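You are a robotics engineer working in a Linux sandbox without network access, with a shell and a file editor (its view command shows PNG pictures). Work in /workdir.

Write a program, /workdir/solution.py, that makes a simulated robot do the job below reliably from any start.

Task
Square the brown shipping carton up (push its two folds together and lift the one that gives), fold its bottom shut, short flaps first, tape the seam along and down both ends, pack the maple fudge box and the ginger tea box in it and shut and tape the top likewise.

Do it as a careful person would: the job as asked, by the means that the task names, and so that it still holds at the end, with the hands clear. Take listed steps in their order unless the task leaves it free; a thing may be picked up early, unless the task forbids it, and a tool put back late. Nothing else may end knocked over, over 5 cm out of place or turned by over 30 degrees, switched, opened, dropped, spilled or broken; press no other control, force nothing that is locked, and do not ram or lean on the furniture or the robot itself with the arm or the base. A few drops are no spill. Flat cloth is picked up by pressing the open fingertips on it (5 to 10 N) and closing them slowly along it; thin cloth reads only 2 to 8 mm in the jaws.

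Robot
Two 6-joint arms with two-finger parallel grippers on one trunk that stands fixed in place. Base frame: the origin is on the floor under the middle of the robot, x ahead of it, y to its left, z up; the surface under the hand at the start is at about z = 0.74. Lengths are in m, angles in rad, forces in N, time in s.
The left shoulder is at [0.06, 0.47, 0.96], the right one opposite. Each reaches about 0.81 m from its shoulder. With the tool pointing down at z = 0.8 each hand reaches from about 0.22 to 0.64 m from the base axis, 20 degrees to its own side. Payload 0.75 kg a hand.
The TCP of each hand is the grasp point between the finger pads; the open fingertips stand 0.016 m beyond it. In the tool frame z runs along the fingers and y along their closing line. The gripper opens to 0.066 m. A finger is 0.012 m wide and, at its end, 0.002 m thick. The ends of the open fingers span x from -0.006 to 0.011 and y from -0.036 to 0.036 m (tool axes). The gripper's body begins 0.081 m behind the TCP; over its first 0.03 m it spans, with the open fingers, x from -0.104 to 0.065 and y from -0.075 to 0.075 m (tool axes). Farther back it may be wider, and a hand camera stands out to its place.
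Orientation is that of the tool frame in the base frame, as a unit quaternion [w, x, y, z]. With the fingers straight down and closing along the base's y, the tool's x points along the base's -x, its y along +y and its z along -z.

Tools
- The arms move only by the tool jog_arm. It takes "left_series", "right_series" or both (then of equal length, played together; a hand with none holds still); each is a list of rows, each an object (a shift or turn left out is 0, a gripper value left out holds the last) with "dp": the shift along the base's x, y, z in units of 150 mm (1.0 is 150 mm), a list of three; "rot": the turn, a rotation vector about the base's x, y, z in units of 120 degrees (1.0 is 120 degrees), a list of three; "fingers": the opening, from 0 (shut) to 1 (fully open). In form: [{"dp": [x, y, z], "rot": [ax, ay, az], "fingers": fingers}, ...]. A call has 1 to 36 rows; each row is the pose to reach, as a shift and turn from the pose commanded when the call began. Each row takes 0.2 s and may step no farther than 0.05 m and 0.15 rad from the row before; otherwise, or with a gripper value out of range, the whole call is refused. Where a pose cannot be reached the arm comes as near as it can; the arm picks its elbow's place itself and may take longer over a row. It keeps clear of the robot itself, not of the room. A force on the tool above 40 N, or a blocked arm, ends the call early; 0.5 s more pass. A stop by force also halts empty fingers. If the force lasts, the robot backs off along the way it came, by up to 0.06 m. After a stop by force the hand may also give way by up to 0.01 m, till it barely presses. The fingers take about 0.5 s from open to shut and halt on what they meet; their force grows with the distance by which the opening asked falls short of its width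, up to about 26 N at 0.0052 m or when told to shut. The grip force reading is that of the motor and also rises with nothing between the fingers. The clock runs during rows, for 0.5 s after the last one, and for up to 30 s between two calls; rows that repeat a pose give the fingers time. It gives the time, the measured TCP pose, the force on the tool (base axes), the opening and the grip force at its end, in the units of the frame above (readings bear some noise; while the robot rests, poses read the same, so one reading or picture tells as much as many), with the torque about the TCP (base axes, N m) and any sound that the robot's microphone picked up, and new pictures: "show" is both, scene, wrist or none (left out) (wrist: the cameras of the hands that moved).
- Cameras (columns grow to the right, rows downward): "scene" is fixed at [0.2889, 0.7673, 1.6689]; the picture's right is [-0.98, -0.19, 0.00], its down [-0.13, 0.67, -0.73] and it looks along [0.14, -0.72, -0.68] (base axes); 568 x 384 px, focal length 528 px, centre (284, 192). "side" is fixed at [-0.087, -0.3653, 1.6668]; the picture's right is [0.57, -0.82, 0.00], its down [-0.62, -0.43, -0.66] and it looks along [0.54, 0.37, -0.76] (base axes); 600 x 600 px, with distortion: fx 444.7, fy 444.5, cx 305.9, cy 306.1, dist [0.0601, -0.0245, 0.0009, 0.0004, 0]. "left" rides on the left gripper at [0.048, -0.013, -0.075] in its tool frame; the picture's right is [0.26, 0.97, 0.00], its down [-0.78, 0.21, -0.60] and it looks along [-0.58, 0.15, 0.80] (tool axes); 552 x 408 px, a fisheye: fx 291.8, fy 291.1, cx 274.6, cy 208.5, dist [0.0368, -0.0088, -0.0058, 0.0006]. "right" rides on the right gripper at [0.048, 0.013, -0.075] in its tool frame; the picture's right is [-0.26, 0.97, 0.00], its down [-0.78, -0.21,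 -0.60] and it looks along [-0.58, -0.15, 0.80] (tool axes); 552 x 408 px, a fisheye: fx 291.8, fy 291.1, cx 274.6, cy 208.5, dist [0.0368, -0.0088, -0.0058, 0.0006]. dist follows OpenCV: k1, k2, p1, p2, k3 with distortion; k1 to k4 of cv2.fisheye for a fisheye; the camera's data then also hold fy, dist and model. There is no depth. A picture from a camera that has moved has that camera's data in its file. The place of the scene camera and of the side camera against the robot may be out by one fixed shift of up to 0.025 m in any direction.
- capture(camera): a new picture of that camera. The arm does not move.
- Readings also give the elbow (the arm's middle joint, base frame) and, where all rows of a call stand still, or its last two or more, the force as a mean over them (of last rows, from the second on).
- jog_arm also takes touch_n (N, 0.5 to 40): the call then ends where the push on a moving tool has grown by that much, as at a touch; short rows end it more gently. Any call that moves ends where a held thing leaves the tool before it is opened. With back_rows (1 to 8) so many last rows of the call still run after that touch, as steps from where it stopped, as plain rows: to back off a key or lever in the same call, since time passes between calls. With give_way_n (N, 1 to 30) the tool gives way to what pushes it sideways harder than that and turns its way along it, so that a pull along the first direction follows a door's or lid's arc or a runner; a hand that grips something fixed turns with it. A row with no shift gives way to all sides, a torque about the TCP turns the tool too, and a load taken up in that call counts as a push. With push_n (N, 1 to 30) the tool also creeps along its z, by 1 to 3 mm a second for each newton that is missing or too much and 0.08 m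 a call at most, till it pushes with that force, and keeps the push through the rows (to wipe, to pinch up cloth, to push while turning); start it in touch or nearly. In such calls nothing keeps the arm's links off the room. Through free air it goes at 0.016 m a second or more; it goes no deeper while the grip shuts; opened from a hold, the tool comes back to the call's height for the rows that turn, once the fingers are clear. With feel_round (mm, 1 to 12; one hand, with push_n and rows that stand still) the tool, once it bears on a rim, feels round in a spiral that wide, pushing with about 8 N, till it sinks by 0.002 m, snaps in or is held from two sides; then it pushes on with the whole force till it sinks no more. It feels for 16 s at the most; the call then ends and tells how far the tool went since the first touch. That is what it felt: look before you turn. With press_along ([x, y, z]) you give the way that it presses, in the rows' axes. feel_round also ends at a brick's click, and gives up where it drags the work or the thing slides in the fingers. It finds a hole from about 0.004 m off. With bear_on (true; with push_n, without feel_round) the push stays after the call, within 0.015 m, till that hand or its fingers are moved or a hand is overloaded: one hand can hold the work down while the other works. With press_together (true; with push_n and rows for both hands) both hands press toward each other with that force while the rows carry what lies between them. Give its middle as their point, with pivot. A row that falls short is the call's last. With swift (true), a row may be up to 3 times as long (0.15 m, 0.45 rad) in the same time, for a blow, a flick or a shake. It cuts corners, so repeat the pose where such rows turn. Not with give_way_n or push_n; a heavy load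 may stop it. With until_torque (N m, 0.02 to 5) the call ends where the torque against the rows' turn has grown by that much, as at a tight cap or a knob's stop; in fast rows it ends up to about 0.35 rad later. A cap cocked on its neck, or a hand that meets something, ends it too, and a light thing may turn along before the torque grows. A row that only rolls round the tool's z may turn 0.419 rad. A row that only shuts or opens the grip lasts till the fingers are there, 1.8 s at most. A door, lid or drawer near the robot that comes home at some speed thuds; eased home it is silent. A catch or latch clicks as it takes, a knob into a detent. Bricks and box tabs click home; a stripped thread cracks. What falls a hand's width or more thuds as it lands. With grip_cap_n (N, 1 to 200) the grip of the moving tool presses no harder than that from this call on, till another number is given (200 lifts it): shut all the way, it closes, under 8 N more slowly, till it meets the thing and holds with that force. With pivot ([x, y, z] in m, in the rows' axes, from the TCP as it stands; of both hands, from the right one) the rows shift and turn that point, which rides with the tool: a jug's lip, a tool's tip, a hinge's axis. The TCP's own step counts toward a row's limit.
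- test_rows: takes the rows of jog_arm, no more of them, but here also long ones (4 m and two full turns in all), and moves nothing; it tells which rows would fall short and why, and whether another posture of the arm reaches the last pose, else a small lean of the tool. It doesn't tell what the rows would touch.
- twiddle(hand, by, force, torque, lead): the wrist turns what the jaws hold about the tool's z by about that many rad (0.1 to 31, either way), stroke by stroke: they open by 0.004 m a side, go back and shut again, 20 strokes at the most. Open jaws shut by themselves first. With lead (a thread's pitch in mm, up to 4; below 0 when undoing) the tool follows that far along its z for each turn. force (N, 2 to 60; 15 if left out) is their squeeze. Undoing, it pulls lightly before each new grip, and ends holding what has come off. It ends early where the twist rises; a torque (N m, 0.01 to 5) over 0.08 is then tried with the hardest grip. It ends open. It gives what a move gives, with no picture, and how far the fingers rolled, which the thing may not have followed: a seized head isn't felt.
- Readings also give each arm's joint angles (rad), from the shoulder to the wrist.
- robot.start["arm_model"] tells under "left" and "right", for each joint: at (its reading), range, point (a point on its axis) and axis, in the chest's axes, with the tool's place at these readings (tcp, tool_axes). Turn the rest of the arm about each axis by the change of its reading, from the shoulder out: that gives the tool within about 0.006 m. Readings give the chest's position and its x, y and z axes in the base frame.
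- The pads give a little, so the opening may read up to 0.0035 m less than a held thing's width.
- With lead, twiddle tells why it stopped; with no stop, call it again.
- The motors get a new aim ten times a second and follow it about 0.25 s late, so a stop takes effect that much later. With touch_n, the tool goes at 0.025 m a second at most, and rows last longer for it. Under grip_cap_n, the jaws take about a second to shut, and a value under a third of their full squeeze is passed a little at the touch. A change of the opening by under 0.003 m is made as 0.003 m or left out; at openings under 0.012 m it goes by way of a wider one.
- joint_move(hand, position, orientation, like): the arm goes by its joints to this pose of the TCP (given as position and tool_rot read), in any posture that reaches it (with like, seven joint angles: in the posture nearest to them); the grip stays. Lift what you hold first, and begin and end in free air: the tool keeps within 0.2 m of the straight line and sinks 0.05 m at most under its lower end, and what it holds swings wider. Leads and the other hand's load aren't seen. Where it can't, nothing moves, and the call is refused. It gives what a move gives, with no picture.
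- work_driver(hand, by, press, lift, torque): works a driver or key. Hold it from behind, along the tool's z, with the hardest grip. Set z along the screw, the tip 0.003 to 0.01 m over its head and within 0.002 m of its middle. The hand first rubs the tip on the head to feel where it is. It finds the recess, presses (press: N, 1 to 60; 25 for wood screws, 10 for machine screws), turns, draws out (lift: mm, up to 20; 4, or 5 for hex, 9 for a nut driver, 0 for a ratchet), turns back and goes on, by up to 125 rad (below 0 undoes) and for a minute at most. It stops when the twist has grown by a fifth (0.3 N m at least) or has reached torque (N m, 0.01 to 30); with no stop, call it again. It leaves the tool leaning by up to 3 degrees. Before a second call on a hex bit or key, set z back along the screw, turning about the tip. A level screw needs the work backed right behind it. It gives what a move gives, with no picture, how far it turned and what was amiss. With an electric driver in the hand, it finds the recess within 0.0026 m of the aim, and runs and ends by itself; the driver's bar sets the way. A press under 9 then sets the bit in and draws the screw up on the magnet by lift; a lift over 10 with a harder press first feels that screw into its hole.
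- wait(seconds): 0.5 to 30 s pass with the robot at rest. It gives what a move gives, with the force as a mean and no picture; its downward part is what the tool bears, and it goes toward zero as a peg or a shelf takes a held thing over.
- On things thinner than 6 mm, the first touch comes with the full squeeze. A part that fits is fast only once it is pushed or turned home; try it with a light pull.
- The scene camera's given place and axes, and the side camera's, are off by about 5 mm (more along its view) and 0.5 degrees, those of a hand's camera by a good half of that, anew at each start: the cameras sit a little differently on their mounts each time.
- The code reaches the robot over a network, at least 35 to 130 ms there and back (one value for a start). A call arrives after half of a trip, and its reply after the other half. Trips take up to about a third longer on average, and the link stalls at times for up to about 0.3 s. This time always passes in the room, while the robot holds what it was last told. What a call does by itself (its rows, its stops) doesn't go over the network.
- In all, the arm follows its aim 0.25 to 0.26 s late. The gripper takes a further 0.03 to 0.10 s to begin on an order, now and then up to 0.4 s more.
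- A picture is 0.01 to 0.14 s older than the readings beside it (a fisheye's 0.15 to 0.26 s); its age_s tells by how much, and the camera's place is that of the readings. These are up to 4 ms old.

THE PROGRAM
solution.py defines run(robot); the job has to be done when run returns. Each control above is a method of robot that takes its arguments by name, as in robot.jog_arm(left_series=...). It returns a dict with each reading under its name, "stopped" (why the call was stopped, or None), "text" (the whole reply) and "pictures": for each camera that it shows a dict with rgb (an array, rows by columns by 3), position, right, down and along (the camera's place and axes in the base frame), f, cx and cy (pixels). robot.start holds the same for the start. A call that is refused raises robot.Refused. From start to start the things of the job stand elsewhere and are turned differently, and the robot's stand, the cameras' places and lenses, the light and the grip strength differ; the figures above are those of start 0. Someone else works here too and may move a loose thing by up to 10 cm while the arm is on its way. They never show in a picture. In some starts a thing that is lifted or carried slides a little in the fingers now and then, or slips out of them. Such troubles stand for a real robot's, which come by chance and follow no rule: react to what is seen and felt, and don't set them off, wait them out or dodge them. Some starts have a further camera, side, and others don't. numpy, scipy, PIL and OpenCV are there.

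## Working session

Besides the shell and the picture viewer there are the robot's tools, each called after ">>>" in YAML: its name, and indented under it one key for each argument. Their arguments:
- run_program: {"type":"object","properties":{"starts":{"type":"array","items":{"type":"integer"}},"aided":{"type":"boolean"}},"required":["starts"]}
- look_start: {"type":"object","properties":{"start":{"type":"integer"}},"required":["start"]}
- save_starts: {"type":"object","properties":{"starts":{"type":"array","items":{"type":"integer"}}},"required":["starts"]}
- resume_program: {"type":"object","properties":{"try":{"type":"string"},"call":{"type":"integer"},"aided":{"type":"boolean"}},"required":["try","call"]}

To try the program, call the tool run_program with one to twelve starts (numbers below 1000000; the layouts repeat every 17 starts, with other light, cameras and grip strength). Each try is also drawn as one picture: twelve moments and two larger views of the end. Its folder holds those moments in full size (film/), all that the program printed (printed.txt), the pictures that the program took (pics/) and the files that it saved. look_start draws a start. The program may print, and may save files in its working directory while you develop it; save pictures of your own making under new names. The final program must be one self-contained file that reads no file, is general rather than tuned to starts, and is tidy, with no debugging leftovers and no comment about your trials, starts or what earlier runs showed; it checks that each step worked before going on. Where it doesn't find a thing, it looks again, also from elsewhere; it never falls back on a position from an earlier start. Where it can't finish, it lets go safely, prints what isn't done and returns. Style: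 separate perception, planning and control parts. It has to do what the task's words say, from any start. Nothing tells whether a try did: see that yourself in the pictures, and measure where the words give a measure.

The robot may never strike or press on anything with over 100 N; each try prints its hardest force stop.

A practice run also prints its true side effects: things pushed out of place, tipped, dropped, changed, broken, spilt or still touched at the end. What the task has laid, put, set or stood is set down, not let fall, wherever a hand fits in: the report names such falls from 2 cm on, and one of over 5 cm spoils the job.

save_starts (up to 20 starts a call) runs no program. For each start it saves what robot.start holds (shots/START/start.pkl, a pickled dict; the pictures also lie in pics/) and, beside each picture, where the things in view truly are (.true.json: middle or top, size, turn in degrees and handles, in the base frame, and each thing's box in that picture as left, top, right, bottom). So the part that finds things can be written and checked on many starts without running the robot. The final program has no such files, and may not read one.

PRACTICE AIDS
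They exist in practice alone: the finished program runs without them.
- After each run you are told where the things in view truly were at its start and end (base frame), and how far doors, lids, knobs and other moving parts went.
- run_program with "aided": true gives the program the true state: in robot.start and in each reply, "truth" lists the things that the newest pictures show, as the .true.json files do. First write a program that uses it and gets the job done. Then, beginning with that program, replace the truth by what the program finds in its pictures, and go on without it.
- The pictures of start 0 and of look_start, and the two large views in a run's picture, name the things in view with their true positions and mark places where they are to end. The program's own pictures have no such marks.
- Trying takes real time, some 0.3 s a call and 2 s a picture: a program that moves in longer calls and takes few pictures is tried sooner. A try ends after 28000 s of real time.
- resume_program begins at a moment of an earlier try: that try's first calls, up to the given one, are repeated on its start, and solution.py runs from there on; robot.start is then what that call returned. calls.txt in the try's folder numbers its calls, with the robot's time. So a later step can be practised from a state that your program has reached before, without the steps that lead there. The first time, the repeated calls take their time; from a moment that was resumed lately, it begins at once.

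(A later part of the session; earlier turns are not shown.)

```bash
cd /workdir; cat src/a_geo.py; cat src/z_dev.py; cat dev/b.sh; cat dev/x_drop.py; ls dev; ls -d tries/* 2>/dev/null | tail -5; ls
```

```text
"""Erect a flat shipping carton, tape its bottom, pack two boxes in it and tape its top.

Parts: geometry, perception (edge models fitted to the hand cameras' pictures),
planning (waypoints from what was seen), control (soft-arm motion) and the job itself.
Lengths are in m and forces in N; angles are in degrees, except joints and rotation vectors.
"""
import re
from collections import namedtuple
from contextlib import suppress

import cv2
import numpy as np
from numpy import degrees as deg, radians as rad
from numpy.linalg import norm
from scipy.optimize import least_squares
from scipy.spatial.transform import Rotation

# =====================================================================================
# Geometry
# =====================================================================================

X, Y, Z = np.eye(3)
ZERO = np.zeros(3)


def vec(*values):
    return np.array(values, float)


def unit(v):
    return np.asarray(v, float) / norm(v)


def between(angle, u, v):
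    """The direction `angle` degrees from u toward v."""
    return u * np.cos(rad(angle)) + v * np.sin(rad(angle))


def heading(angle):
    return between(angle, X, Y)


def azimuth(v):
    return deg(np.arctan2(v[1], v[0]))


def wrap(angle, period=360.0):
    return (angle + period / 2) % period - period / 2


def rot(v):
    return Rotation.from_rotvec(v).as_matrix()


def rotvec(R):
    return Rotation.from_matrix(R).as_rotvec()


def rot_y(a):
    c, s = np.cos(a), np.sin(a)
    return np.array([[c, 0, s], [0, 1, 0], [-s, 0, c]])


def rot_z(a):
    c, s = np.cos(a), np.sin(a)
    return np.array([[c, -s, 0], [s, c, 0], [0, 0, 1]])


def frame(z, x):
    """Axes with the given z and with x as near as possible to the given one."""
    z = unit(z)
    x = unit(x - z * (x @ z))
    return np.c_[x, np.cross(z, x), z]


class Way(namedtuple('Way', 'p R grip load', defaults=(None, None))):
    """A tool pose, with the opening (0..1) and the load expected on the tool; None keeps the last."""

    def shifted(self, d):
        return self._replace(p=self.p + d)

    def turned(self, about, axis, angle):
        Q = rot(axis * rad(angle))
        return self._replace(p=about + Q @ (self.p - about), R=Q @ self.R)

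    def backed(self, distance):
        return self.shifted(-distance * self.R[:, 2])

    def opened(self, grip):
        return self._replace(grip=grip)

    def loaded(self, load=ZERO):
        return self._replace(load=load)

    def toward(self, other, t):
        R = rot(t * rotvec(other.R @ self.R.T)) @ self.R
        return other._replace(p=self.p + t * (other.p - self.p), R=R)

    def distance(self, other, step, turn):
        """How many steps of that length or turn lie between the poses."""
        return max(norm(other.p - self.p) / step, norm(rotvec(other.R @ self.R.T)) / turn)


class Place(namedtuple('Place', 'x y yaw')):
    """Where a thing stands on the table; u is its own x axis and v its y axis."""

    @property
    def p(self):
        return vec(self.x, self.y, TABLE)

    @property
    def R(self):
        return rot_z(rad(self.yaw))

    @property
    def u(self):
        return heading(self.yaw)

    @property
    def v(self):
        return heading(self.yaw + 90)

    def at(self, x, y, z=0.0):
        return self.p + self.R @ vec(x, y, z)

    def world(self, points):
        return points @ self.R.T + self.p

    def local(self, points):
        return (points - self.p) @ self.R

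    def moved(self, x, y, turn=0.0):
        """The place reached by a shift along its own axes and a turn."""
        return Place(*self.at(x, y)[:2], self.yaw + turn)

    def toward(self, other, t):
        return Place(*(np.array(self) + t * (np.array(other) - self)))

    def near(self, other, distance, angle):
        return norm(self.p - other.p) < distance and abs(wrap(self.yaw - other.yaw)) < angle


TABLE = 0.74
SHOULDER = {'left': vec(0.06, 0.47, 0.96), 'right': vec(0.06, -0.47, 0.96)}
SENSE = {'left': -1, 'right': 1}
UPPER_ARM, FOREARM, HAND, OPENING = vec(0.06, 0, 0.3), 0.3, 0.1997, 0.066
Q_MIN = vec(-3.05, -1.81, 0.04, -3.05, -1.83, -3.05)
Q_MAX = vec(3.05, 1.22, 3.1, 3.05, 2.19, 3.05)


def forward(hand, q):
    s = SENSE[hand]
    base, fore = rot_z(s * q[0]), rot_y(q[1] + q[2])
    R = base @ fore @ rot_z(s * q[3]) @ rot_y(q[4]) @ rot_z(s * q[5])
    wrist = base @ (rot_y(q[1]) @ UPPER_ARM + FOREARM * fore[:, 2])
    return Way(SHOULDER[hand] + wrist + HAND * R[:, 2], R)


def reach(hand, way):
    return norm(way.backed(HAND).p - SHOULDER[hand])


def flip_wrist(q):
    return vec(*q[:3], wrap(q[3] + np.pi, 2 * np.pi), -q[4], wrap(q[5] + np.pi, 2 * np.pi))


def inverse(hand, way, near=None):
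    s = SENSE[hand]
    wrist = way.backed(HAND).p - SHOULDER[hand]
    upper = norm(UPPER_ARM)
    d = min(norm(wrist), upper + FOREARM - 0.001)
    swing = np.arctan2(wrist[1], wrist[0])
    elbow = np.arccos((d * d - upper ** 2 - FOREARM ** 2) / (2 * upper * FOREARM))
    lean = (np.arctan2(norm(wrist[:2]), wrist[2])
            - np.arctan2(FOREARM * np.sin(elbow), upper + FOREARM * np.cos(elbow)))
    crank = np.arctan2(UPPER_ARM[0], UPPER_ARM[2])
    M = (rot_z(swing) @ rot_y(lean + elbow)).T @ way.R
    q = vec(s * swing, lean - crank, elbow + crank, s * np.arctan2(M[1, 2], M[0, 2]),
            np.arccos(np.clip(M[2, 2], -1, 1)), s * np.arctan2(M[2, 1], -M[2, 0]))
    return q if near is None else min(q, flip_wrist(q), key=lambda c: norm(c - near))


def jacobian(hand, q):
    s = SENSE[hand]
    base = rot_z(s * q[0])
    fore = base @ rot_y(q[1] + q[2])
    twist = fore @ rot_z(s * q[3])
    z = (twist @ rot_y(q[4]))[:, 2]
    elbow = base @ rot_y(q[1]) @ UPPER_ARM
    wrist = elbow + FOREARM * fore[:, 2]
    axes = np.array([s * Z, base[:, 1], base[:, 1], s * fore[:, 2], twist[:, 1], s * z])
    levers = wrist + HAND * z - np.array([ZERO, ZERO, elbow, wrist, wrist, wrist])
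    return np.c_[np.cross(axes, levers), axes].T


def posture(hand, path, near):
    """The joints to begin a path with, and the margin (rad) kept from limits and singularity."""
    options = []
    first = inverse(hand, path[0])
    for q in (first, flip_wrist(first)):
        joints = [q]
        for a, b in zip(path, path[1:]):
            for t in np.linspace(0, 1, int(a.distance(b, 0.02, 0.1)) + 2)[1:]:
                joints.append(inverse(hand, a.toward(b, t), joints[-1]))
        joints = np.array(joints)
        margin = min((joints - Q_MIN).min(), (Q_MAX - joints).min(), abs(joints[:, 4]).min() - 0.1)
        if abs(np.diff(joints, axis=0)).max(initial=0) > 1:
            margin = -1
        options.append((q, margin))
    return max(options, key=lambda o: min(o[1], 0.25) - 0.01 * norm(o[0] - near))


# ---------------- practice harness (not part of the final program) ----------------
import pickle, time, sys, traceback, copy
_log=open('log.txt','w')
def say(*a): _log.write(' '.join(map(str,a))+'\n'); _log.flush()
ii=lambda v:'('+','.join(str(int(round(x))) for x in v)+')'
mm=lambda v:ii(1000*np.asarray(v))
class Spy:
    def __init__(s,r): s.__dict__.update(r=r,n=0,T={},fresh=set(),t=0,start=r.start,Refused=r.Refused,pics=open('views.pkl','wb'),npic=0,job=None)
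    def __getattr__(s,k):
        def g(**kw):
            r=getattr(s.r,k)(**kw); s.n+=1; s.t=r.get('time',s.t)
            if k in('jog_arm','joint_move'): s.fresh=set()
            for t in r.get('truth') or []: nm=t['name'].replace('brown shipping carton ',''); s.T[nm]=t; s.fresh.add(nm)
            if k=='capture' and kw['camera'] in SHOULDER:
                h=kw['camera']; p=dict(r['pictures'][h]); p['rgb']=cv2.imencode('.png',p['rgb'])[1]
                pickle.dump((s.n,h,(lambda a:(tuple(a.reading),a.q,a.gap))(s.job.rig.arms[h]),p,s.job.rig.arms[h].calibration.values,dict(s.T)),s.pics); s.pics.flush()
            ex=[l for l in r['text'].split('\n') if not l.startswith(('left_','right_','chest','time','right joints','left joints','stops so far'))]
            if ex and k!='capture': say('    !',s.n,' | '.join(ex)[:160])
            s.last=r; return r
        return g
def plain(o):
    if isinstance(o,Place): return ('P',tuple(o))
    if isinstance(o,Way): return ('W',tuple(o))
    if isinstance(o,Block): return ('B',tuple(o))
    if isinstance(o,Form): return ('F',tuple(o))
    for k in('FLAT','TRAY','FUDGE','TEA','GUN','LEAFLET','GUN_UPTURNED','TEA_TOPPLED','FUDGE_TOPPLED',*['GUNS_ON_EDGE[%d]'%i for i in range(len(GUNS_ON_EDGE))]):
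        if o is eval(k): return ('G',k)
    if isinstance(o,(Thing,Shape,Arm,Calibration)): return ('O',type(o).__name__,{k:plain(v) for k,v in o.__dict__.items()})
    if isinstance(o,(list,tuple)): return ('L',[plain(v) for v in o])
    return ('V',o)
def unplain(o):
    if o[0]=='O': x=object.__new__(globals()[o[1]]); x.__dict__.update({k:unplain(v) for k,v in o[2].items()}); return x
    return {'P':lambda v:Place(*v),'W':lambda v:Way(*v),'B':lambda v:Block(*v),'F':lambda v:Form(*v),'G':eval,'L':lambda v:[unplain(i) for i in v],'V':lambda v:v}[o[0]](o[1])
def cstate(S):
    T=S.T
    try:
        o=(vec(*T['front bottom flap']['pivot'])+T['front top flap']['pivot'])/2; u=vec(*T['back wall']['pivot'])-T['left wall']['pivot']; f=lambda k:T[k]['now'] if k in T else -99
        old=sum(k not in S.fresh for k in('front bottom flap','front top flap','back wall','left wall'))
        S.prev,last=S.__dict__.get('cur'),None; S.cur='C%s az%.0f w%d b%s t%s%s'%(mm((o+T['back wall']['centre'])/2),azimuth(u),f('left wall'),*[ii([f(k+e) for k in('left','right','front','back')]) for e in(' bottom flap',' top flap')],'?' if old>2 else ''); return '' if S.cur.strip('?')==(S.prev or '').strip('?') else S.cur.replace('(0,0,0,0)','')
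    except KeyError: return ''
def spy_on(S):
    names={}; G=globals()
    def named(f):
        def g(*a):
            r=f(*a)
            for p in([r] if isinstance(r,dict) else []):
                for k,l in p.items(): names[id(l)]=(k,l)
            return r
        return g
    for k in [k for k in G if k.startswith('plan_')]: G[k]=named(G[k])
    fo=Rig.follow
    def follow(self,*legs,**kw):
        t=''
        for l in legs:
            nm=S.leg=names.get(id(l),('',))[0]
            try: t+=fo(self,l,**kw)
            finally:
                if nm:
                    if nm in SNAP: S.capture(camera='scene'); S.capture(camera='side') if 'side' in S.start['pictures'] else 0
                    g=S.T.get('red tape gun'); a=self.right; sl=''
                    if g and 'red tape gun' in S.fresh and 'right' in S.job.put_down and a.gap>.018:
                        Gm=a.pose.R@GUN_GRASP.R.T; sl='slip'+mm(Gm.T@(vec(*g['centre'])-a.pose.p)+GUN_GRASP.p)+mm(GUN_GRASP.p-S.job.grasp.p)+'%.1f'%deg(rotvec(S.job.seat.R@GUN_GRASP.R.T)[1])
                    if nm!='hover': say('   ',S.n,nm,*['%s%sg%.1f'%(a.hand[0],mm(a.pose.p-a.aim.p),1e3*a.gap) for a,p in zip((self.left,self.right),l) if p],cstate(S),sl,*['F%s%.0f'%(h[0],norm(S.last[h+'_force'])) for h in SHOULDER if norm(S.last.get(h+'_force',0))>35])
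        return t
    jg=Rig._jog; jf=open('joints.pkl','wb')
    def jog(self,arms,rows,**kw):
        k=dict(f.split(':') for f in FINE).get(S.__dict__.get('leg',''))
        if k and len(rows)>int(k):
            t=''
            for i in range(0,len(rows),int(k)):
                t+=jog(self,arms,rows[i:i+int(k)],**kw); say('      .',S.n,i,*['%s%s e%sg%.1f'%(a.hand[0],mm(a.pose.p+a.pose.R@TIP),mm(a.reading.p-a.command.p),1e3*a.gap) for a in arms],cstate(S))
                if S.leg in SNAP: S.capture(camera='scene')
            return t
        t=jg(self,arms,rows,**kw)
        for a in arms: pickle.dump((S.n,S.__dict__.get('leg',''),a.hand,inverse(a.hand,a.command,a.q),a.q,a.travel,a.load,a._give(),a.gap,a.trim,len(rows)),jf)
        jf.flush(); return t
    Rig._jog=jog; Rig.follow=follow; lo=locate; po=posture; ag=agreement; rf=refine
    def loc(views,shape,guess,span,turn):
        s=lo(views,shape,guess,span,turn)
        S.seen.append((s,span))
        if shape.colour=='white': told(s,span)
        return s
    S.seen=[]; fi=Job.search
    def find(self,*a):
        S.seen=[]
        try: return fi(self,*a)
        finally: S.seen and told(*max(S.seen,key=lambda x:x[0].score))
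    Job.search=find
    def told(s,span):
        shape=s.shape; say('  see','w%d'%shape.form.wall if shape.form else '',S.n,shape.colour,'%.2f'%span,mm(s.place[:2]),'%.1f s%.2f'%(s.place.yaw,s.score),cstate(S) if shape.colour=='brown' else ['edge']*(shape in GUNS_ON_EDGE)+['over']*(shape in(GUN_UPTURNED,TEA_TOPPLED,FUDGE_TOPPLED))+[(mm(t['centre']),t['yaw'],t.get('tilt')) for k,t in S.T.items() if dict(green='tray',red='gun',orange='fudge',purple='tea box',white='leaf')[shape.colour] in k])
        return s
    def pos(hand,path,near):
        q,m=po(hand,path,near); r=max(reach(hand,w) for w in path)
        if m<.05 or r>.603: say('  posture',hand,ii(deg(q)),'margin %.2f reach %.3f'%(m,r))
        return q,m
    def ref(views,shape,place):
        p=rf(views,shape,place)
        if sys._getframe(1).f_code.co_name=='still_there': say('   approach',S.n,mm(p.p-place.p)[:-3]+')','%.1f'%(p.yaw-place.yaw),ii([100*ag(v,shape,p) for v in views]))
        return p
    def meas(f):
        def g(views,seen,**a):
            s=f(views,seen,**a); say('   meas',mm(s.place[:2]),'%.1f s%.2f w%d'%(s.place.yaw,s.score,s.shape.form.wall),ii(s.shape.form.flaps)); return s
        return g
    tc=tape_cover
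    def tcov(*a): r=tc(*a); 0<r<1 and say('   cover %.2f'%r); return r
    tl=tail_cover
    def tlcov(*a): r=tl(*a); say('   tail',S.n,'%d %.1f'%(a[3],r)); return r
    G.update(tail_cover=tlcov)
    def prn(t): say('SETBACK',S.n,t); S.capture(camera='scene')
    G.update(measure_walls=meas(measure_walls),measure_flaps=meas(measure_flaps),tape_cover=tcov,print=prn)
    G.update(locate=loc,posture=pos,refine=ref)
def run(robot):
    S=Spy(robot); spy_on(S); job=S.job=Job(S); first=0; out=open('state.pkl','wb')
    if RESUME:
        f=open('/workdir/runs/%s/state.pkl'%RESUME[0],'rb')
        while S.n<RESUME[1]: S.n,first,st,arms,S.T=pickle.load(f)
        job.__dict__.update({k:unplain(v) for k,v in st.items()})
        for h in arms: job.rig.arms[h].__dict__.update(unplain(arms[h]).__dict__); job.rig.arms[h].read(robot.start)
    for i,(name,step) in list(enumerate(job.steps()))[first:]:
        pickle.dump((S.n,i,{k:plain(v) for k,v in job.__dict__.items() if k!='rig'},{h:plain(a) for h,a in job.rig.arms.items()},S.T),out); out.flush()
        say('STEP',i,name,'call',S.n,'t %.0f cpu %.0f'%(S.t,time.process_time()))
        if i>LAST: break
        try:
            if not job.attempt(name,step): say('FAIL'); break
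        except Exception as e: say('FAIL',traceback.format_exc()[-700:]); S.capture(camera='scene'); break
        if i==0:
            for a in job.rig.arms.values(): say('  cal',ii(10*deg(a.calibration.joints)),mm(a.calibration.values[6:]))
    say('END t %.0f'%S.t)
#!/bin/bash
# b.sh LAST [try call] : practice build (env SNAP="leg leg" = legs after which fixed cameras are captured)
cd /workdir/src; R=None; [ -n "$2" ] && R="('$2',$3)"
( cat [a-f]_*.py z_dev.py $EXTRA; echo "ATTEMPTS=${ATT:-3}; LAST=$1; RESUME=$R; SNAP='$SNAP'.split(); FINE='$FINE'.split()" ) > ../solution.py; python3 -m py_compile ../solution.py && echo built $(date +%T)

# practice only: let things fall on purpose to exercise the recoveries
_steps=Job.steps
def drop_steps(self):
    rig=self.rig; rnd=np.random.default_rng(int(abs(rig.left.reading.p[0])*1e6))
    def once(f):
        done=[]
        def g():
            if not done: f(); done.append(1)
        return g
    def gdrop():
        gun=self.gun; tp=plan_tape(self.taping_place(),rnd.choice([ON_FLAPS,ON_BOTTOM]),GUN_GRASP); self.fetch_gun()
        plan=self.approach(gun,lambda:plan_take_gun(gun.place),tp); self.grasp_gun(plan,.0235); rig.follow(plan['slide'],plan['lift'],plan['hang'])
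        a=rig.right.aim; b=tp['bring'].right[0]; t=rnd.uniform(0,.6)
        try: rig.follow(Leg(right=[a.toward(b,t)]+[a.toward(b,t+.1*i).opened(.55) for i in range(4)]))
        except Setback as e: say('   drop',str(e)[:60])
        self.put_down['right']=lambda:0; self.let_go()
    def bdrop(box,roll):
        self.see_box(box)
        plan=self.approach(box,lambda:plan_pack(box.place,box.shape,WORK.moved(-.02,.09,-90),1)); rig.follow(plan['lower']); rig.follow(plan['grasp'],grip_cap_n=GENTLE_GRIP)
        a=rig.left.aim; mid=self.tray.place.p+(0,0,.08); b=a.shifted(rnd.uniform(.1,.2)*Z) if not roll else a.shifted(.05*Z).turned(a.p,a.R[:,0],roll*rnd.choice([-1,1]))
        try: rig.follow(Leg([a.shifted(.05*Z),within_reach('left',b)]+[within_reach('left',b.shifted(.015*i*(Z-.3*Y))).opened(1) for i in range(5)]),grip_cap_n=FULL_GRIP)
        except Setback as e: say('   drop',str(e)[:60])
        self.let_go()
    def bfix(box):
        self.see_box(box)
        if box.fallen_over: self.right_box(box)
    def both():
        for box in(self.fudge,self.tea): box.place=box.home=self.tray.place; self.see_box(box)
    def soft(f):
        def g(): self.attempt('x',f)
        return g
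    o=_steps(self)[:5]+[('boxes',both)]
    for i,(box,roll) in enumerate(((self.fudge,0),(self.tea,0),(self.fudge,38),(self.tea,40))):
        o+=[('bdrop',soft(once(lambda box=box,roll=roll:bdrop(box,roll)))),('bfix',soft(lambda box=box:bfix(box)))]
    for i in range(3): o+=[('gdrop',once(gdrop)),('gfix',self.fetch_gun)]
    return o
Job.steps=drop_steps
b.sh
c1.py
c2.py
c3.py
c4.py
c5.py
c6.py
c7.py
cal0.pkl
cal10.pkl
cal3.pkl
cal5.pkl
cal6.pkl
cal8.pkl
camlib.py
e1.py
e10.py
e11.py
e12.py
e13.py
e14.py
e15.py
e16.py
e17.py
e18.py
e19.py
e2.py
e20.py
e21.py
e22.py
e23.py
e24.py
e3.py
e4.py
e5.py
e6.py
e7.py
e8.py
e9.py
ed.py
f1.py
g1.py
g2.py
g3.py
g4.py
id1.py
id2.py
id3.pkl
id3.py
id4.py
id5.py
id6.py
j1.py
k1.py
k2.py
k3.py
k4.py
k5.py
k6.py
l1.py
l2.py
last.sh
lib0.py
lib1.py
m_054_start0.pkl
m_054_start10.pkl
m_054_start3.pkl
m_054_start5.pkl
m_054_start6.pkl
m_054_start8.pkl
m_056_start4.pkl
m_062_start0.pkl
m_062_start10.pkl
m_062_start13.pkl
mk.sh
mont.py
ne.py
off.py
pl.py
rep.py
snd.py
st.py
sum.sh
t1.py
t2.py
t3.py
t4.py
t5.py
t6.py
t7.py
t8.py
t9.py
tape_ok.py
tops.py
x_drop.py
L
__pycache__
dev
pics
runs
shots
solution.py
src
src_061
src_063
src_065
src_067
src_070
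start0
sumtruth.py
v
```

```bash
cd /workdir; cat src/b_see.py
```

```text
# =====================================================================================
# Perception: pictures, edge models and their fitting
# =====================================================================================

Block = namedtuple('Block', 'centre half R', defaults=(np.eye(3),))
Edges = namedtuple('Edges', 'points tangents dark part')
Matches = namedtuple('Matches', 'points pixels normals weights')
Sighting = namedtuple('Sighting', 'score place shape')

STAND = Block(vec(-0.1, 0, 0.81), vec(0.305, 0.75, 0.02))
FINGER_RIM = np.array([(0.0202, 0.0235, -0.0385), (0.0090, 0.0002, 0.0160),
                       (-0.0012, 0.0000, 0.0160), (-0.0260, 0.0064, -0.0600)])
TIP = FINGER_RIM[1:3].mean(0)
KNUCKLE = np.array([(x, y, z) for x, z in ((0.018, -0.04), (0.025, -0.049), (0.025, -0.075)) for y in (0.005, 0.028)])
COLOURS = {  # hue range (degrees), least saturation, greatest saturation, least value
    'green': (75, 175, 0.12, 1.0, 0.1), 'purple': (245, 320, 0.15, 1.0, 0.1),
    'orange': (10, 65, 0.08, 1.0, 0.3), 'red': (-25, 11, 0.25, 1.0, 0.25),
    'brown': (10, 48, 0.15, 0.8, 0.08), 'white': (0, 360, 0.0, 0.27, 0.2)}


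def sample(image, pixels):
    """Bilinear values of an image at an array of pixel positions."""
    flat = pixels.reshape(-1, pixels.shape[-2], 2).astype(np.float32)
    values = cv2.remap(image, flat, None, cv2.INTER_LINEAR)
    return values.reshape(pixels.shape[:-1] + image.shape[2:])


def blur(image, sigma):
    return cv2.GaussianBlur(image, (0, 0), sigma)


def hidden(points, eye, blocks):
    """Which points have one of the blocks between them and the eye."""
    covered = np.zeros(len(points), bool)
    for block in blocks:
        start, ray = (points - block.centre) @ block.R, (eye - points) @ block.R + 1e-9
        a, b = (-block.half - start) / ray, (block.half - start) / ray
        covered |= np.minimum(a, b).max(1).clip(0.01) < np.maximum(a, b).min(1).clip(None, 1)
    return covered


class Calibration:
    """How one arm and its camera differ from what the robot reports of them."""

    SPREAD = np.r_[0.015, 0.005, 0.005, 0.04, 0.025, 0.045, np.repeat([0.002, 0.005, 0.003, 0.004], 3), 0.003]

    def __init__(self, hand, values=0 * SPREAD):
        self.hand, self.values = hand, values
        self.joints, self.camera_shift, camera_turn, shift, turn, zoom = np.split(values, [6, 9, 12, 15, 18])
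        self.camera_turn, self.turn, self.zoom = rot(camera_turn), rot(turn), 1 + float(zoom[0])
        self.shift = shift + SHOULDER[hand] - self.turn @ SHOULDER[hand]

    def pose(self, q):
        """The tool's true pose at these joint readings."""
        p, R = forward(self.hand, q + self.joints)[:2]
        return Way(self.shift + self.turn @ p, self.turn @ R)

    def on_arm(self, way):
        """A true pose as seen from the arm's slightly misplaced foot."""
        return way._replace(p=(way.p - self.shift) @ self.turn, R=self.turn.T @ way.R)


class View:
    """One picture of a hand camera; it follows later corrections of its arm's calibration."""

    def __init__(self, picture, arm):
        self.arm, self.q, self.gap = arm, arm.q, arm.gap
        p, R = arm.reading[:2]
        axes = Rotation.from_matrix(np.c_[picture['right'], picture['down'], picture['along']])
        self.mount = R.T @ (picture['position'] - p), R.T @ axes.as_matrix()
        self.focal = np.float32([picture['f'], picture.get('fy', picture['f'])])
        self.middle = np.float32([picture['cx'], picture['cy']])
        self.lens = np.float32([*picture['dist'][::-1], 1])
        self.rgb = blur(np.float32(picture['rgb']), 0.8)
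        self.tone = np.log(self.rgb + 25) * np.float32([0.85, 0.5, 0.2])
        self.hsv = cv2.cvtColor(self.rgb / 255, cv2.COLOR_RGB2HSV)
        self.free = self._beside_fingers()
        gx, gy = (cv2.Sobel(self.tone, -1, *order, scale=1 / 8) for order in ((1, 0), (0, 1)))
        xx, yy, xy = (gx * gx).sum(2), (gy * gy).sum(2), (gx * gy).sum(2)
        self.grain = np.dstack([yy - xx, -2 * xy]) * (self.free / (xx + yy + 0.025 ** 2))[..., None]

    def _pixels(self, local, zoom):
        radius = np.hypot(local[..., 0], local[..., 1]) + 1e-9
        angle = np.minimum(np.arctan2(radius, local[..., 2]), 1.5)
        scale = zoom * angle * np.polyval(self.lens, angle * angle) / radius
        return local[..., :2] * scale[..., None] * self.focal + self.middle

    def project_held(self, points, calibration=None):
        """The pixels of points given in the tool's axes."""
        c = calibration or self.arm.calibration
        return self._pixels((points - self.mount[0] - c.camera_shift) @ c.camera_turn @ self.mount[1], c.zoom)

    def project_finger(self, points, side, calibration=None):
        return self.project_held((points + Y * self.gap / 2) * (1, side, 1), calibration)

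    def _beside_fingers(self):
        free = np.pad(np.ones(np.subtract(self.rgb.shape[:2], 2), np.float32), 1)
        for side in (-1, 1):
            for corners in (FINGER_RIM, np.r_[KNUCKLE, FINGER_RIM[[0, 3]]]):
                hull = cv2.convexHull(np.int32(self.project_finger(corners, side)))
                cv2.fillConvexPoly(free, hull, 0)
                cv2.polylines(free, [hull], True, 0, 20)
        return cv2.erode(free, np.ones((5, 5)))

    def fingertip(self, side):
        """The pixel of a fingertip's middle, from the dark finger's outline; fingers open."""
        a, b, c, d = FINGER_RIM
        rim = np.r_[np.linspace(b + 0.3 * (a - b), b, 12), np.linspace(b, c, 12)[1:-1],
                    np.linspace(c, c + 0.25 * (d - c), 12)]
        pixels = self.project_finger(rim, side)
        outward = np.gradient(pixels, axis=0)[:, ::-1] * (-side, side)
        outward /= norm(outward, axis=1, keepdims=True)
        grey, shift = self.rgb.sum(2), np.zeros(2)
        for step in (1.0, 0.1):
            shifts = shift + step * np.mgrid[-25:26, -25:26].reshape(2, -1).T
            line = pixels + shifts[:, None]
            contrast = sample(grey, line + 1.5 * outward) - sample(grey, line - 1.5 * outward)
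            shift = shifts[contrast.sum(1).argmax()]
        return self.project_finger(TIP, side) + shift

    def camera(self, calibration=None):
        c = calibration or self.arm.calibration
        p, R = c.pose(self.q)[:2]
        return p + R @ (self.mount[0] + c.camera_shift), R @ c.camera_turn @ self.mount[1]

    def project(self, points, calibration=None):
        p, R = (a.astype(points.dtype) for a in self.camera(calibration))
        return self._pixels((points - p) @ R, (calibration or self.arm.calibration).zoom)

    def project_edges(self, points, tangents):
        pixels = self.project(points)
        along = self.project(points + 0.002 * tangents) - pixels
        return pixels, along / (np.hypot(along[..., :1], along[..., 1:]) + 1e-9)

    def coloured(self, name):
        low, high, dull, vivid, dim = COLOURS[name]
        hue, saturation, value = cv2.split(self.hsv)
        return self.free * (((hue - low) % 360 <= high - low) & (saturation >= dull)
                            & (saturation <= vivid) & (value >= dim))

    def match(self, edges, place, width):
        """For each model edge point, the best picture edge within `width` pixels across it."""
        pixels, along = self.project_edges(place.world(edges.points), edges.tangents @ place.R.T)
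        normals = along[:, ::-1] * (-1, 1)
        offsets = np.arange(-width, width + 0.1, 0.25)[:, None]
        line = pixels + offsets[..., None] * normals

        def tone(across):
            return sum(sample(self.tone, line + across * normals + k * along) for k in (-2, 0, 2)) / 3

        step = norm(tone(0.8) - tone(-0.8), axis=2)
        ridge = np.minimum(tone(-2.5).sum(2), tone(2.5).sum(2)) - tone(0).sum(2)
        strength = np.where(edges.dark, 2 * ridge, step).clip(0)
        peak = np.pad((strength[1:-1] >= strength[:-2]) & (strength[1:-1] > strength[2:]), ((1, 1), (0, 0)))
        quality = peak * strength ** 2 / (strength ** 2 + 0.06 ** 2) * (sample(self.free, line) > 0.99)
        best = (quality * (1 - 0.5 * (offsets / width) ** 2)).argmax(0), np.arange(len(pixels))
        return Matches(edges.points, line[best], normals, quality[best])

    def misfit(self, matches, place, calibration=None):
        pixels = self.project(place.world(matches.points), calibration)
        return ((pixels - matches.pixels) * matches.normals).sum(1)


class Shape:
    """A thing in its own axes: solid blocks, marks (start, end, dark) and spots of its colour."""

    def __init__(self, colour, spots, blocks, marks=(), form=None):
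        self.colour, self.spots, self.blocks, self.marks = colour, np.array(spots, float), blocks, marks
        self.form = form

    def _segments(self, eye):
        for part, (centre, half, R) in enumerate(self.blocks):
            seen_from = (eye - centre) @ R
            for i, j, k in ((0, 1, 2), (1, 2, 0), (2, 0, 1)):
                for sj, sk in ((1, 1), (1, -1), (-1, 1), (-1, -1)):
                    faces = int(sj * seen_from[j] > half[j]) + int(sk * seen_from[k] > half[k])
                    middle = centre + sj * half[j] * R[:, j] + sk * half[k] * R[:, k]
                    if faces == 1 or faces == 2 and min(half[j], half[k]) > 0.008:
                        yield middle - half[i] * R[:, i], middle + half[i] * R[:, i], False, part
        for start, end, dark in self.marks:
            yield vec(*start), vec(*end), dark, -1

    def edges(self, view, place, eye=None):
        """Points on the edges that show when the thing stands at `place`."""
        eye = view.camera()[0] if eye is None else eye
        rows = []
        for start, end, dark, part in self._segments(place.local(eye)):
            count = int(norm(end - start) / 0.009)
            rows += [(start + (end - start) * (i + 0.5) / count, end - start, dark, part) for i in range(count)]
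        points, tangents, dark, part = map(np.array, zip(*rows))
        shown = ~hidden(points, place.local(eye), self.blocks) & ~hidden(place.world(points), eye, [STAND])
        tangents = tangents / norm(tangents, axis=1, keepdims=True)
        return Edges(points[shown], tangents[shown], dark[shown], part[shown])


def robust(misfit, weights, scale):
    """Residuals whose squares sum to a weighted Cauchy loss."""
    return np.sign(misfit) * scale * np.sqrt(weights * np.log1p((misfit / scale) ** 2))


def support(view, edges, place):
    """For each edge point, how well the picture bears it out (0..1), and whether it is in sight."""
    matches = view.match(edges, place, 3)
    shown = sample(view.free, view.project(place.world(edges.points)))
    return matches.weights * np.exp(-(view.misfit(matches, place) / 2) ** 2), shown


def agreement(view, shape, place):
    """The share (0..1) of the model's edges that the picture bears out."""
    borne, shown = support(view, shape.edges(view, place), place)
    return borne.sum() / max(shown.sum(), 0.6 * len(shown), 8)


def refine(views, shape, place):
    for width in (5, 3, 2):
        found = [view.match(shape.edges(view, place), place, width) for view in views]

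        def residuals(x):
            return np.concatenate([robust(view.misfit(m, Place(*x)), m.weights, width / 3)
                                   for view, m in zip(views, found)] + [(x - place) * (50, 50, 0.2)])

        place = Place(*least_squares(residuals, place, x_scale=(0.002, 0.002, 1), max_nfev=8).x)
    return place


def candidates(view, shape, guess, span, turn):
    """The few places within span (m) and turn (degrees) of the guess that best suit the picture."""
    random = np.random.default_rng(0)
    edges = shape.edges(view, guess, guess.at(0, 0, 3) if turn > 50 else None)
    chosen = random.permutation(len(edges.points))[:90]
    colour, texture = view.coloured(shape.colour), blur(view.grain, 10)

    def turned(points, places):
        c, s = np.cos(rad(places[:, 2:])), np.sin(rad(places[:, 2:]))
        x, y, z = points.T
        return np.float32(np.stack([c * x - s * y, s * x + c * y, z + 0 * c], -1))

    def placed(points, places):
        return turned(points, places) + np.float32(places * (1, 1, 0) + TABLE * Z)[:, None]

    def tint(places):
        pixels = view.project(placed(shape.spots, places))
        return sample(colour, pixels).mean(1) / sample(view.free, pixels).mean(1).clip(0.6)

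    def outline(places, grain):
        pixels, along = view.project_edges(placed(edges.points[chosen], places),
                                           turned(edges.tangents[chosen], places))
        g, c, s = sample(grain, pixels), along[..., 0], along[..., 1]
        return ((g[..., 0] * (c * c - s * s) + g[..., 1] * 2 * c * s).mean(1)
                / sample(view.free, pixels).mean(1).clip(0.7))

    cell = vec(0.008, 0.008, deg(0.008 / norm(edges.points[:, :2], axis=1).mean()))
    extent = vec(span, span, turn)
    places = guess + random.uniform(-1, 1, (int(np.prod(2 * extent / cell).clip(2000, 60000)), 3)) * extent
    for sigma in (4.0, 2.5, 1.5):
        grain = blur(view.grain, sigma) - texture
        scores = np.concatenate([tint(part) * outline(part, grain)
                                 for part in np.array_split(places, len(places) // 2000 + 1)])
        ranked, kept = places[np.argsort(-scores)[:3000]], []
        while len(ranked) and len(kept) < 6 * sigma - 5:
            kept.append(ranked[0])
            ranked = ranked[norm((ranked - ranked[0]) / cell, axis=1) > 1.2]
        places = np.repeat(kept, 200, 0) + random.normal(size=(200 * len(kept), 3)) * cell * sigma / 8
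    return [Place(*place) for place in kept], tint(np.array(kept))


def fit(views, shape, place):
    place = refine(views, shape, place)
    return Sighting(np.mean([agreement(view, shape, place) for view in views]), place, shape)


def best(sightings):
    return max(sightings, key=lambda sighting: sighting.score)


def locate(views, shape, guess, span, turn):
    """The best place for the shape near a guess, and how well the pictures agree with it."""
    sightings = []
    for view in views:
        for place, tint in zip(*candidates(view, shape, guess, span, turn)):
            seen = fit(views, shape, place)
            sightings.append(seen._replace(score=seen.score * min(1.0, tint / 0.7)))
    return best(sightings)


def calibrate(arms, views, sightings):
    """Fit both arms' calibrations, and return the places of the things used.

    The views show the open fingertips; sightings are {shape: [(view, place), ...]} of things at rest."""
    tips = [(own[0], side, np.median([view.fingertip(side) for view in own], 0))
            for own in ([view for view in views if view.arm is arm] for arm in arms) for side in (-1, 1)]
    shapes = list(sightings)
    rows = [(i, view, place) for i, shape in enumerate(shapes) for view, place in sightings[shape]]
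    spread = np.tile(Calibration.SPREAD, len(arms))
    x = np.concatenate([arm.calibration.values for arm in arms]
                       + [np.median([place for _, place in sightings[shape]], 0) for shape in shapes])

    def split(x):
        values, places = x[:len(spread)].reshape(len(arms), -1), x[len(spread):].reshape(-1, 3)
        return {arm: Calibration(arm.hand, v) for arm, v in zip(arms, values)}, [Place(*place) for place in places]

    for width, scale in ((5, 30), (6, 2), (4, 1), (3, 0.7), (2, 0.7)):
        found = [view.match(shapes[i].edges(view, place), place, width) for i, view, place in rows]

        def residuals(x):
            fits, places = split(x)
            return np.concatenate(
                [robust(view.misfit(m, places[i], fits[view.arm]), m.weights, scale) / 3
                 for (i, view, _), m in zip(rows, found)]
                + [view.project_finger(TIP, side, fits[view.arm]) - pixel for view, side, pixel in tips]
                + [x[:len(spread)] / spread])

        x = least_squares(residuals, x, x_scale='jac', max_nfev=8).x
        fits, places = split(x)
        for arm in arms:
            arm.calibration = fits[arm]
        rows = [(i, view, places[i]) for i, view, _ in rows]
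    return dict(zip(shapes, places))
```

```bash
cd /workdir; cat dev/off.py dev/g1.py dev/k5.py dev/rep.py dev/sum.sh
```

```text
import pickle,time,sys,json,glob
for f in('a_geo','b_see','c_things','d_plan','e_ctl','f_job'): exec(compile(open(f'/workdir/src/{f}.py').read(),f,'exec'))
np.set_printoptions(precision=3,suppress=True,linewidth=200)
ii=lambda v:'('+','.join(str(int(round(x))) for x in v)+')'
mm=lambda v:ii(1000*np.asarray(v))
class FA:
    def __init__(s,h): s.hand=h; s.calibration=Calibration(h)
    def read(s,r):
        h=s.hand; q=r[h+'_tool_rot']; s.reading=Way(vec(*r[h+'_position']),Rotation.from_quat(list(q[1:])+[q[0]]).as_matrix()); s.q=inverse(h,s.reading,vec(*r[h+'_joint angles'])[[0,1,3,4,5,6]]); s.gap=r[h+'_finger_gap']
def load(run):
    D,T=pickle.load(open(f'/workdir/runs/{run}/id.pkl','rb')); A={h:FA(h) for h in SHOULDER}; V=[]
    for h,r,pic in D: A[h].read(r); V.append(View(pic,A[h])); V[-1].r=r
    return A,V,T
def tplace(t): return Place(*t['centre'][:2],t['yaw'])
def tflat(T):
    a=vec(*T['left wall']['centre']); b=vec(*T['back wall']['pivot']); u=unit((b-a)*(1,1,0)); o=(a+.11*u+b-.185*u)/2; return Place(*o[:2],azimuth(u))
def err(a,b,per=360): return '(%.0f,%.0f,%.1f)'%(1e3*(a.x-b.x),1e3*(a.y-b.y),wrap(a.yaw-b.yaw,per))
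def draw(v,items,k=1):
    im=np.uint8(v.rgb*(.5+.5*v.free[...,None])); im=cv2.resize(im,None,fx=k,fy=k,interpolation=cv2.INTER_CUBIC)
    for sh,pl in items:
        e=sh.edges(v,pl)
        for p,d in zip(v.project(pl.world(e.points)),e.dark): cv2.circle(im,tuple(np.int32(((p+.5)*k-.5)*8).tolist()),10,(0,0,255) if d else (0,255,255),-1,cv2.LINE_AA,3)
    return im
def sheet(ims,cols,name='a',w=None):
    if w: ims=[cv2.resize(i,(w,int(i.shape[0]*w/i.shape[1])),interpolation=cv2.INTER_AREA) for i in ims]
    H=max(i.shape[0] for i in ims); W=max(i.shape[1] for i in ims); o=np.zeros((H*(-(-len(ims)//cols)),W*cols,3),np.uint8)
    for n,i in enumerate(ims): o[n//cols*H:n//cols*H+i.shape[0],n%cols*W:n%cols*W+i.shape[1]]=i
    cv2.imwrite(f'/workdir/v/{name}.png',o[...,::-1])
def startviews(n,A):
    r=pickle.load(open(f'/workdir/shots/{n}/start.pkl','rb')); o=[]
    for h in A: A[h].read(r); o.append(View(r['pictures'][h],A[h]))
    return o
def loadcal(n):
    A,V,T=load(f'054_start{n}')
    for h,e in pickle.load(open(f'cal{n}.pkl','rb')).items(): A[h].calibration=Calibration(h,np.pad(e,(0,19-len(e))))
    return A,V+startviews(n,A),T
def ortho(v,pl,z,xr,yr,res=.0005):
    x,y=np.meshgrid(np.arange(*xr,res),np.arange(yr[1],yr[0],-res)); im=np.uint8(sample(v.rgb,v.project(pl.world(np.stack([x,y,z+0*x],-1)))))
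    g=(abs(wrap(x,.02))<res/2)|(abs(wrap(y,.02))<res/2); im[g]=im[g]*.6+(0,100,100); im[(abs(x)<res/2)|(abs(y)<res/2)]=(0,0,255); return im
def runviews(run):
    f=open(f'/workdir/runs/{run}/views.pkl','rb'); A={h:FA(h) for h in SHOULDER}; V={}
    while f.peek(1):
        n,h,r,p,e,T=pickle.load(f); p['rgb']=cv2.imdecode(p['rgb'],1); setarm(A[h],r,p); A[h].calibration=Calibration(h,np.pad(e,(0,19-len(e)))); V[n]=(p,copy.copy(A[h]),A[h],T)
    class L(dict):
        def __getitem__(s,n): p,a,b,T=V[n]; v=View(p,a); v.arm=b; v.T=T; return v
    return L(V)
import copy

def setarm(a,r,p):
    if isinstance(r,tuple): a.reading,a.q,a.gap=Way(*r[0]),r[1],r[2]; return
    m=startviews(0,{a.hand:FA(a.hand)})[0].mount; R=Rotation.from_matrix(np.c_[p['right'],p['down'],p['along']]).as_matrix()@m[1].T; a.reading=Way(p['position']-R@m[0],R); a.q=inverse(a.hand,a.reading); a.gap=.066
def wallpic(v,pl,end,top,res=.0005):
    y,z=np.meshgrid(np.arange(-.09,.09,res),np.arange(top+.01,max(top-.12,-.01),-res)); im=np.uint8((1.5*sample(v.rgb,v.project(pl.world(np.stack([0*y+end*.114,y,z],-1))))).clip(0,255))
    g=(abs(wrap(z-top,.01))<res/2)&(abs(y)>.06); im[g]=(0,255,255); return im
exec(open('off.py').read())
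ims=[]
for run,cs in(('070_start30',(301,304,307,316,425,431)),('068_start1',(316,357)),('068_start5',(362,403)),('068_start15',(486,)),('068_start11',(291,))):
    V=runviews(run)
    for c in cs:
        v=V[c]; g=v.T['red tape gun']; pl=Place(*g['centre'][:2],g['yaw']).moved(.033,0)
        S=[fit([v],s,pl) for s in GUNS_ON_EDGE]; s=best(S); print(run,c,ii([100*x.score for x in S]),err(s.place,pl))
        im=draw(v,[(s.shape,s.place)],2); x,y=np.int32(2*v.project(s.place.at(-.03,0,.07))); im=np.pad(im,((200,200),(200,200),(0,0))); x=np.clip(x,0,1100);y=np.clip(y,0,800); ims.append(im[y+10:y+390,x+10:x+390])
sheet(ims,4)
exec(open('off.py').read())
def chk(nm,plan,*later):
    for h in SHOULDER:
        if getattr(plan['hover'],h):
            path=[w for p in(plan,*later) for l in p.values() for w in getattr(l,h)]; path=[raised(h,path[0])]+path
            q,m=posture(h,path,np.zeros(6)); m2=posture(h,path+[raised(h,path[-1])],q)[1]; r=max(reach(h,w) for w in path)
            if min(m,m2)<.1 or r>.59: print(nm,h[0],ii(deg(q)),'m %.2f %.2f r %.3f'%(m,m2,r))
if __name__=='__main__':
  for x,y in((.39,-.175),(.43,-.175),(.43,-.015),(.39,-.04)):
    chk(f'sq{x,y}',plan_square(Place(x,y,-90))); chk(f'st{x,y}',plan_stand(Place(x,y,-90),90,Place(min(x,.41),-.06,-90))); chk('drag',plan_drag(Place(x,y,-70),Place(x,y,-90)))
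  for x in(.40,.435):
    st=Place(x,-.075,-4); pk=WORK.moved(-.02,.09,-90)
    for H,c in((ON_FLAPS,Place(min(x,.42),-.055,-90)),(ON_BOTTOM,pk)):
        k=f'{x},{H:.2f}'; chk('short'+k,plan_short_flaps(c,H)); chk('first'+k,plan_first_long_flap(c,H,0,st)); chk('second'+k,plan_second_long_flap(c,H)); chk('crease'+k,plan_crease(st,H,40)); chk('wedge',plan_close_seam(st,H)); chk('steady',plan_steady(st,H))
        for g in(Place(.34,-.45,0),Place(.51,-.55,-24),Place(.51,-.42,4),Place(.48,-.62,10),Place(.33,-.62,10)): chk(f'gun{k}{g[:]}',plan_take_gun(g),plan_tape(st,H,GUN_GRASP),plan_return_gun(g,GUN_GRASP))
    chk('turn',plan_turn_over(st,st)); chk('swing',plan_swing(st,ON_BOTTOM,pk)); chk('aside',plan_push_aside(st,.11))
  for b in(Place(.52,.4,40),Place(.4,.5,-130)):
    for s in(1,-1): chk('pack',plan_pack(b,FUDGE,pk,s))
  for g in(Place(.677,-.337,103),Place(.55,-.3,-170),Place(.4,-.7,-90),Place(.3,-.4,60)): chk(f'fetch{g[:]}',plan_fetch_gun(g,Place(.45,-.5,0)))
  for t in(Place(.582,.15,64),Place(.68,.1,20),Place(.335,.209,8),Place(.49,.07,-76),Place(.55,.14,31),Place(.515,.125,-48),Place(.58,.07,0)):
    g=Place(.46,.39,t.yaw); chk(f'tray{t[:]}',plan_tray_slide(t,g)); chk(f'trayback{t[:]}',plan_tray_slide(g,t))
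def rep(f,*pairs):
    f='/workdir/src/'+f+'.py'; s=open(f).read()
    for a,b in zip(pairs[::2],pairs[1::2]):
        if isinstance(a,tuple): i=s.index(a[0]); j=s.index(a[1],i+1) if a[1] else len(s); s=s[:i]+b+s[j:]
        else: assert s.count(a)==1,(s.count(a),a); s=s.replace(a,b)
    open(f,'w').write(s)
#!/bin/bash
# sum.sh [tail lines] [regex of lines to keep] : short digest of each try of the last run
cd /workdir/runs; p=$(ls -d */ | tail -1 | cut -d_ -f1); date +%T
for d in ${p}_*; do echo "== $d $(grep STEP $d/log.txt | tail -1)"; grep -E "${2:-posture|stopped|thud|out of reach|SETBACK}" $d/log.txt | cut -c1-170; if grep -q FAIL $d/log.txt; then echo ..; tail -${1:-6} $d/log.txt | sed 's/ b(90,90,90,90)//' | cut -c1-170; fi; done
```

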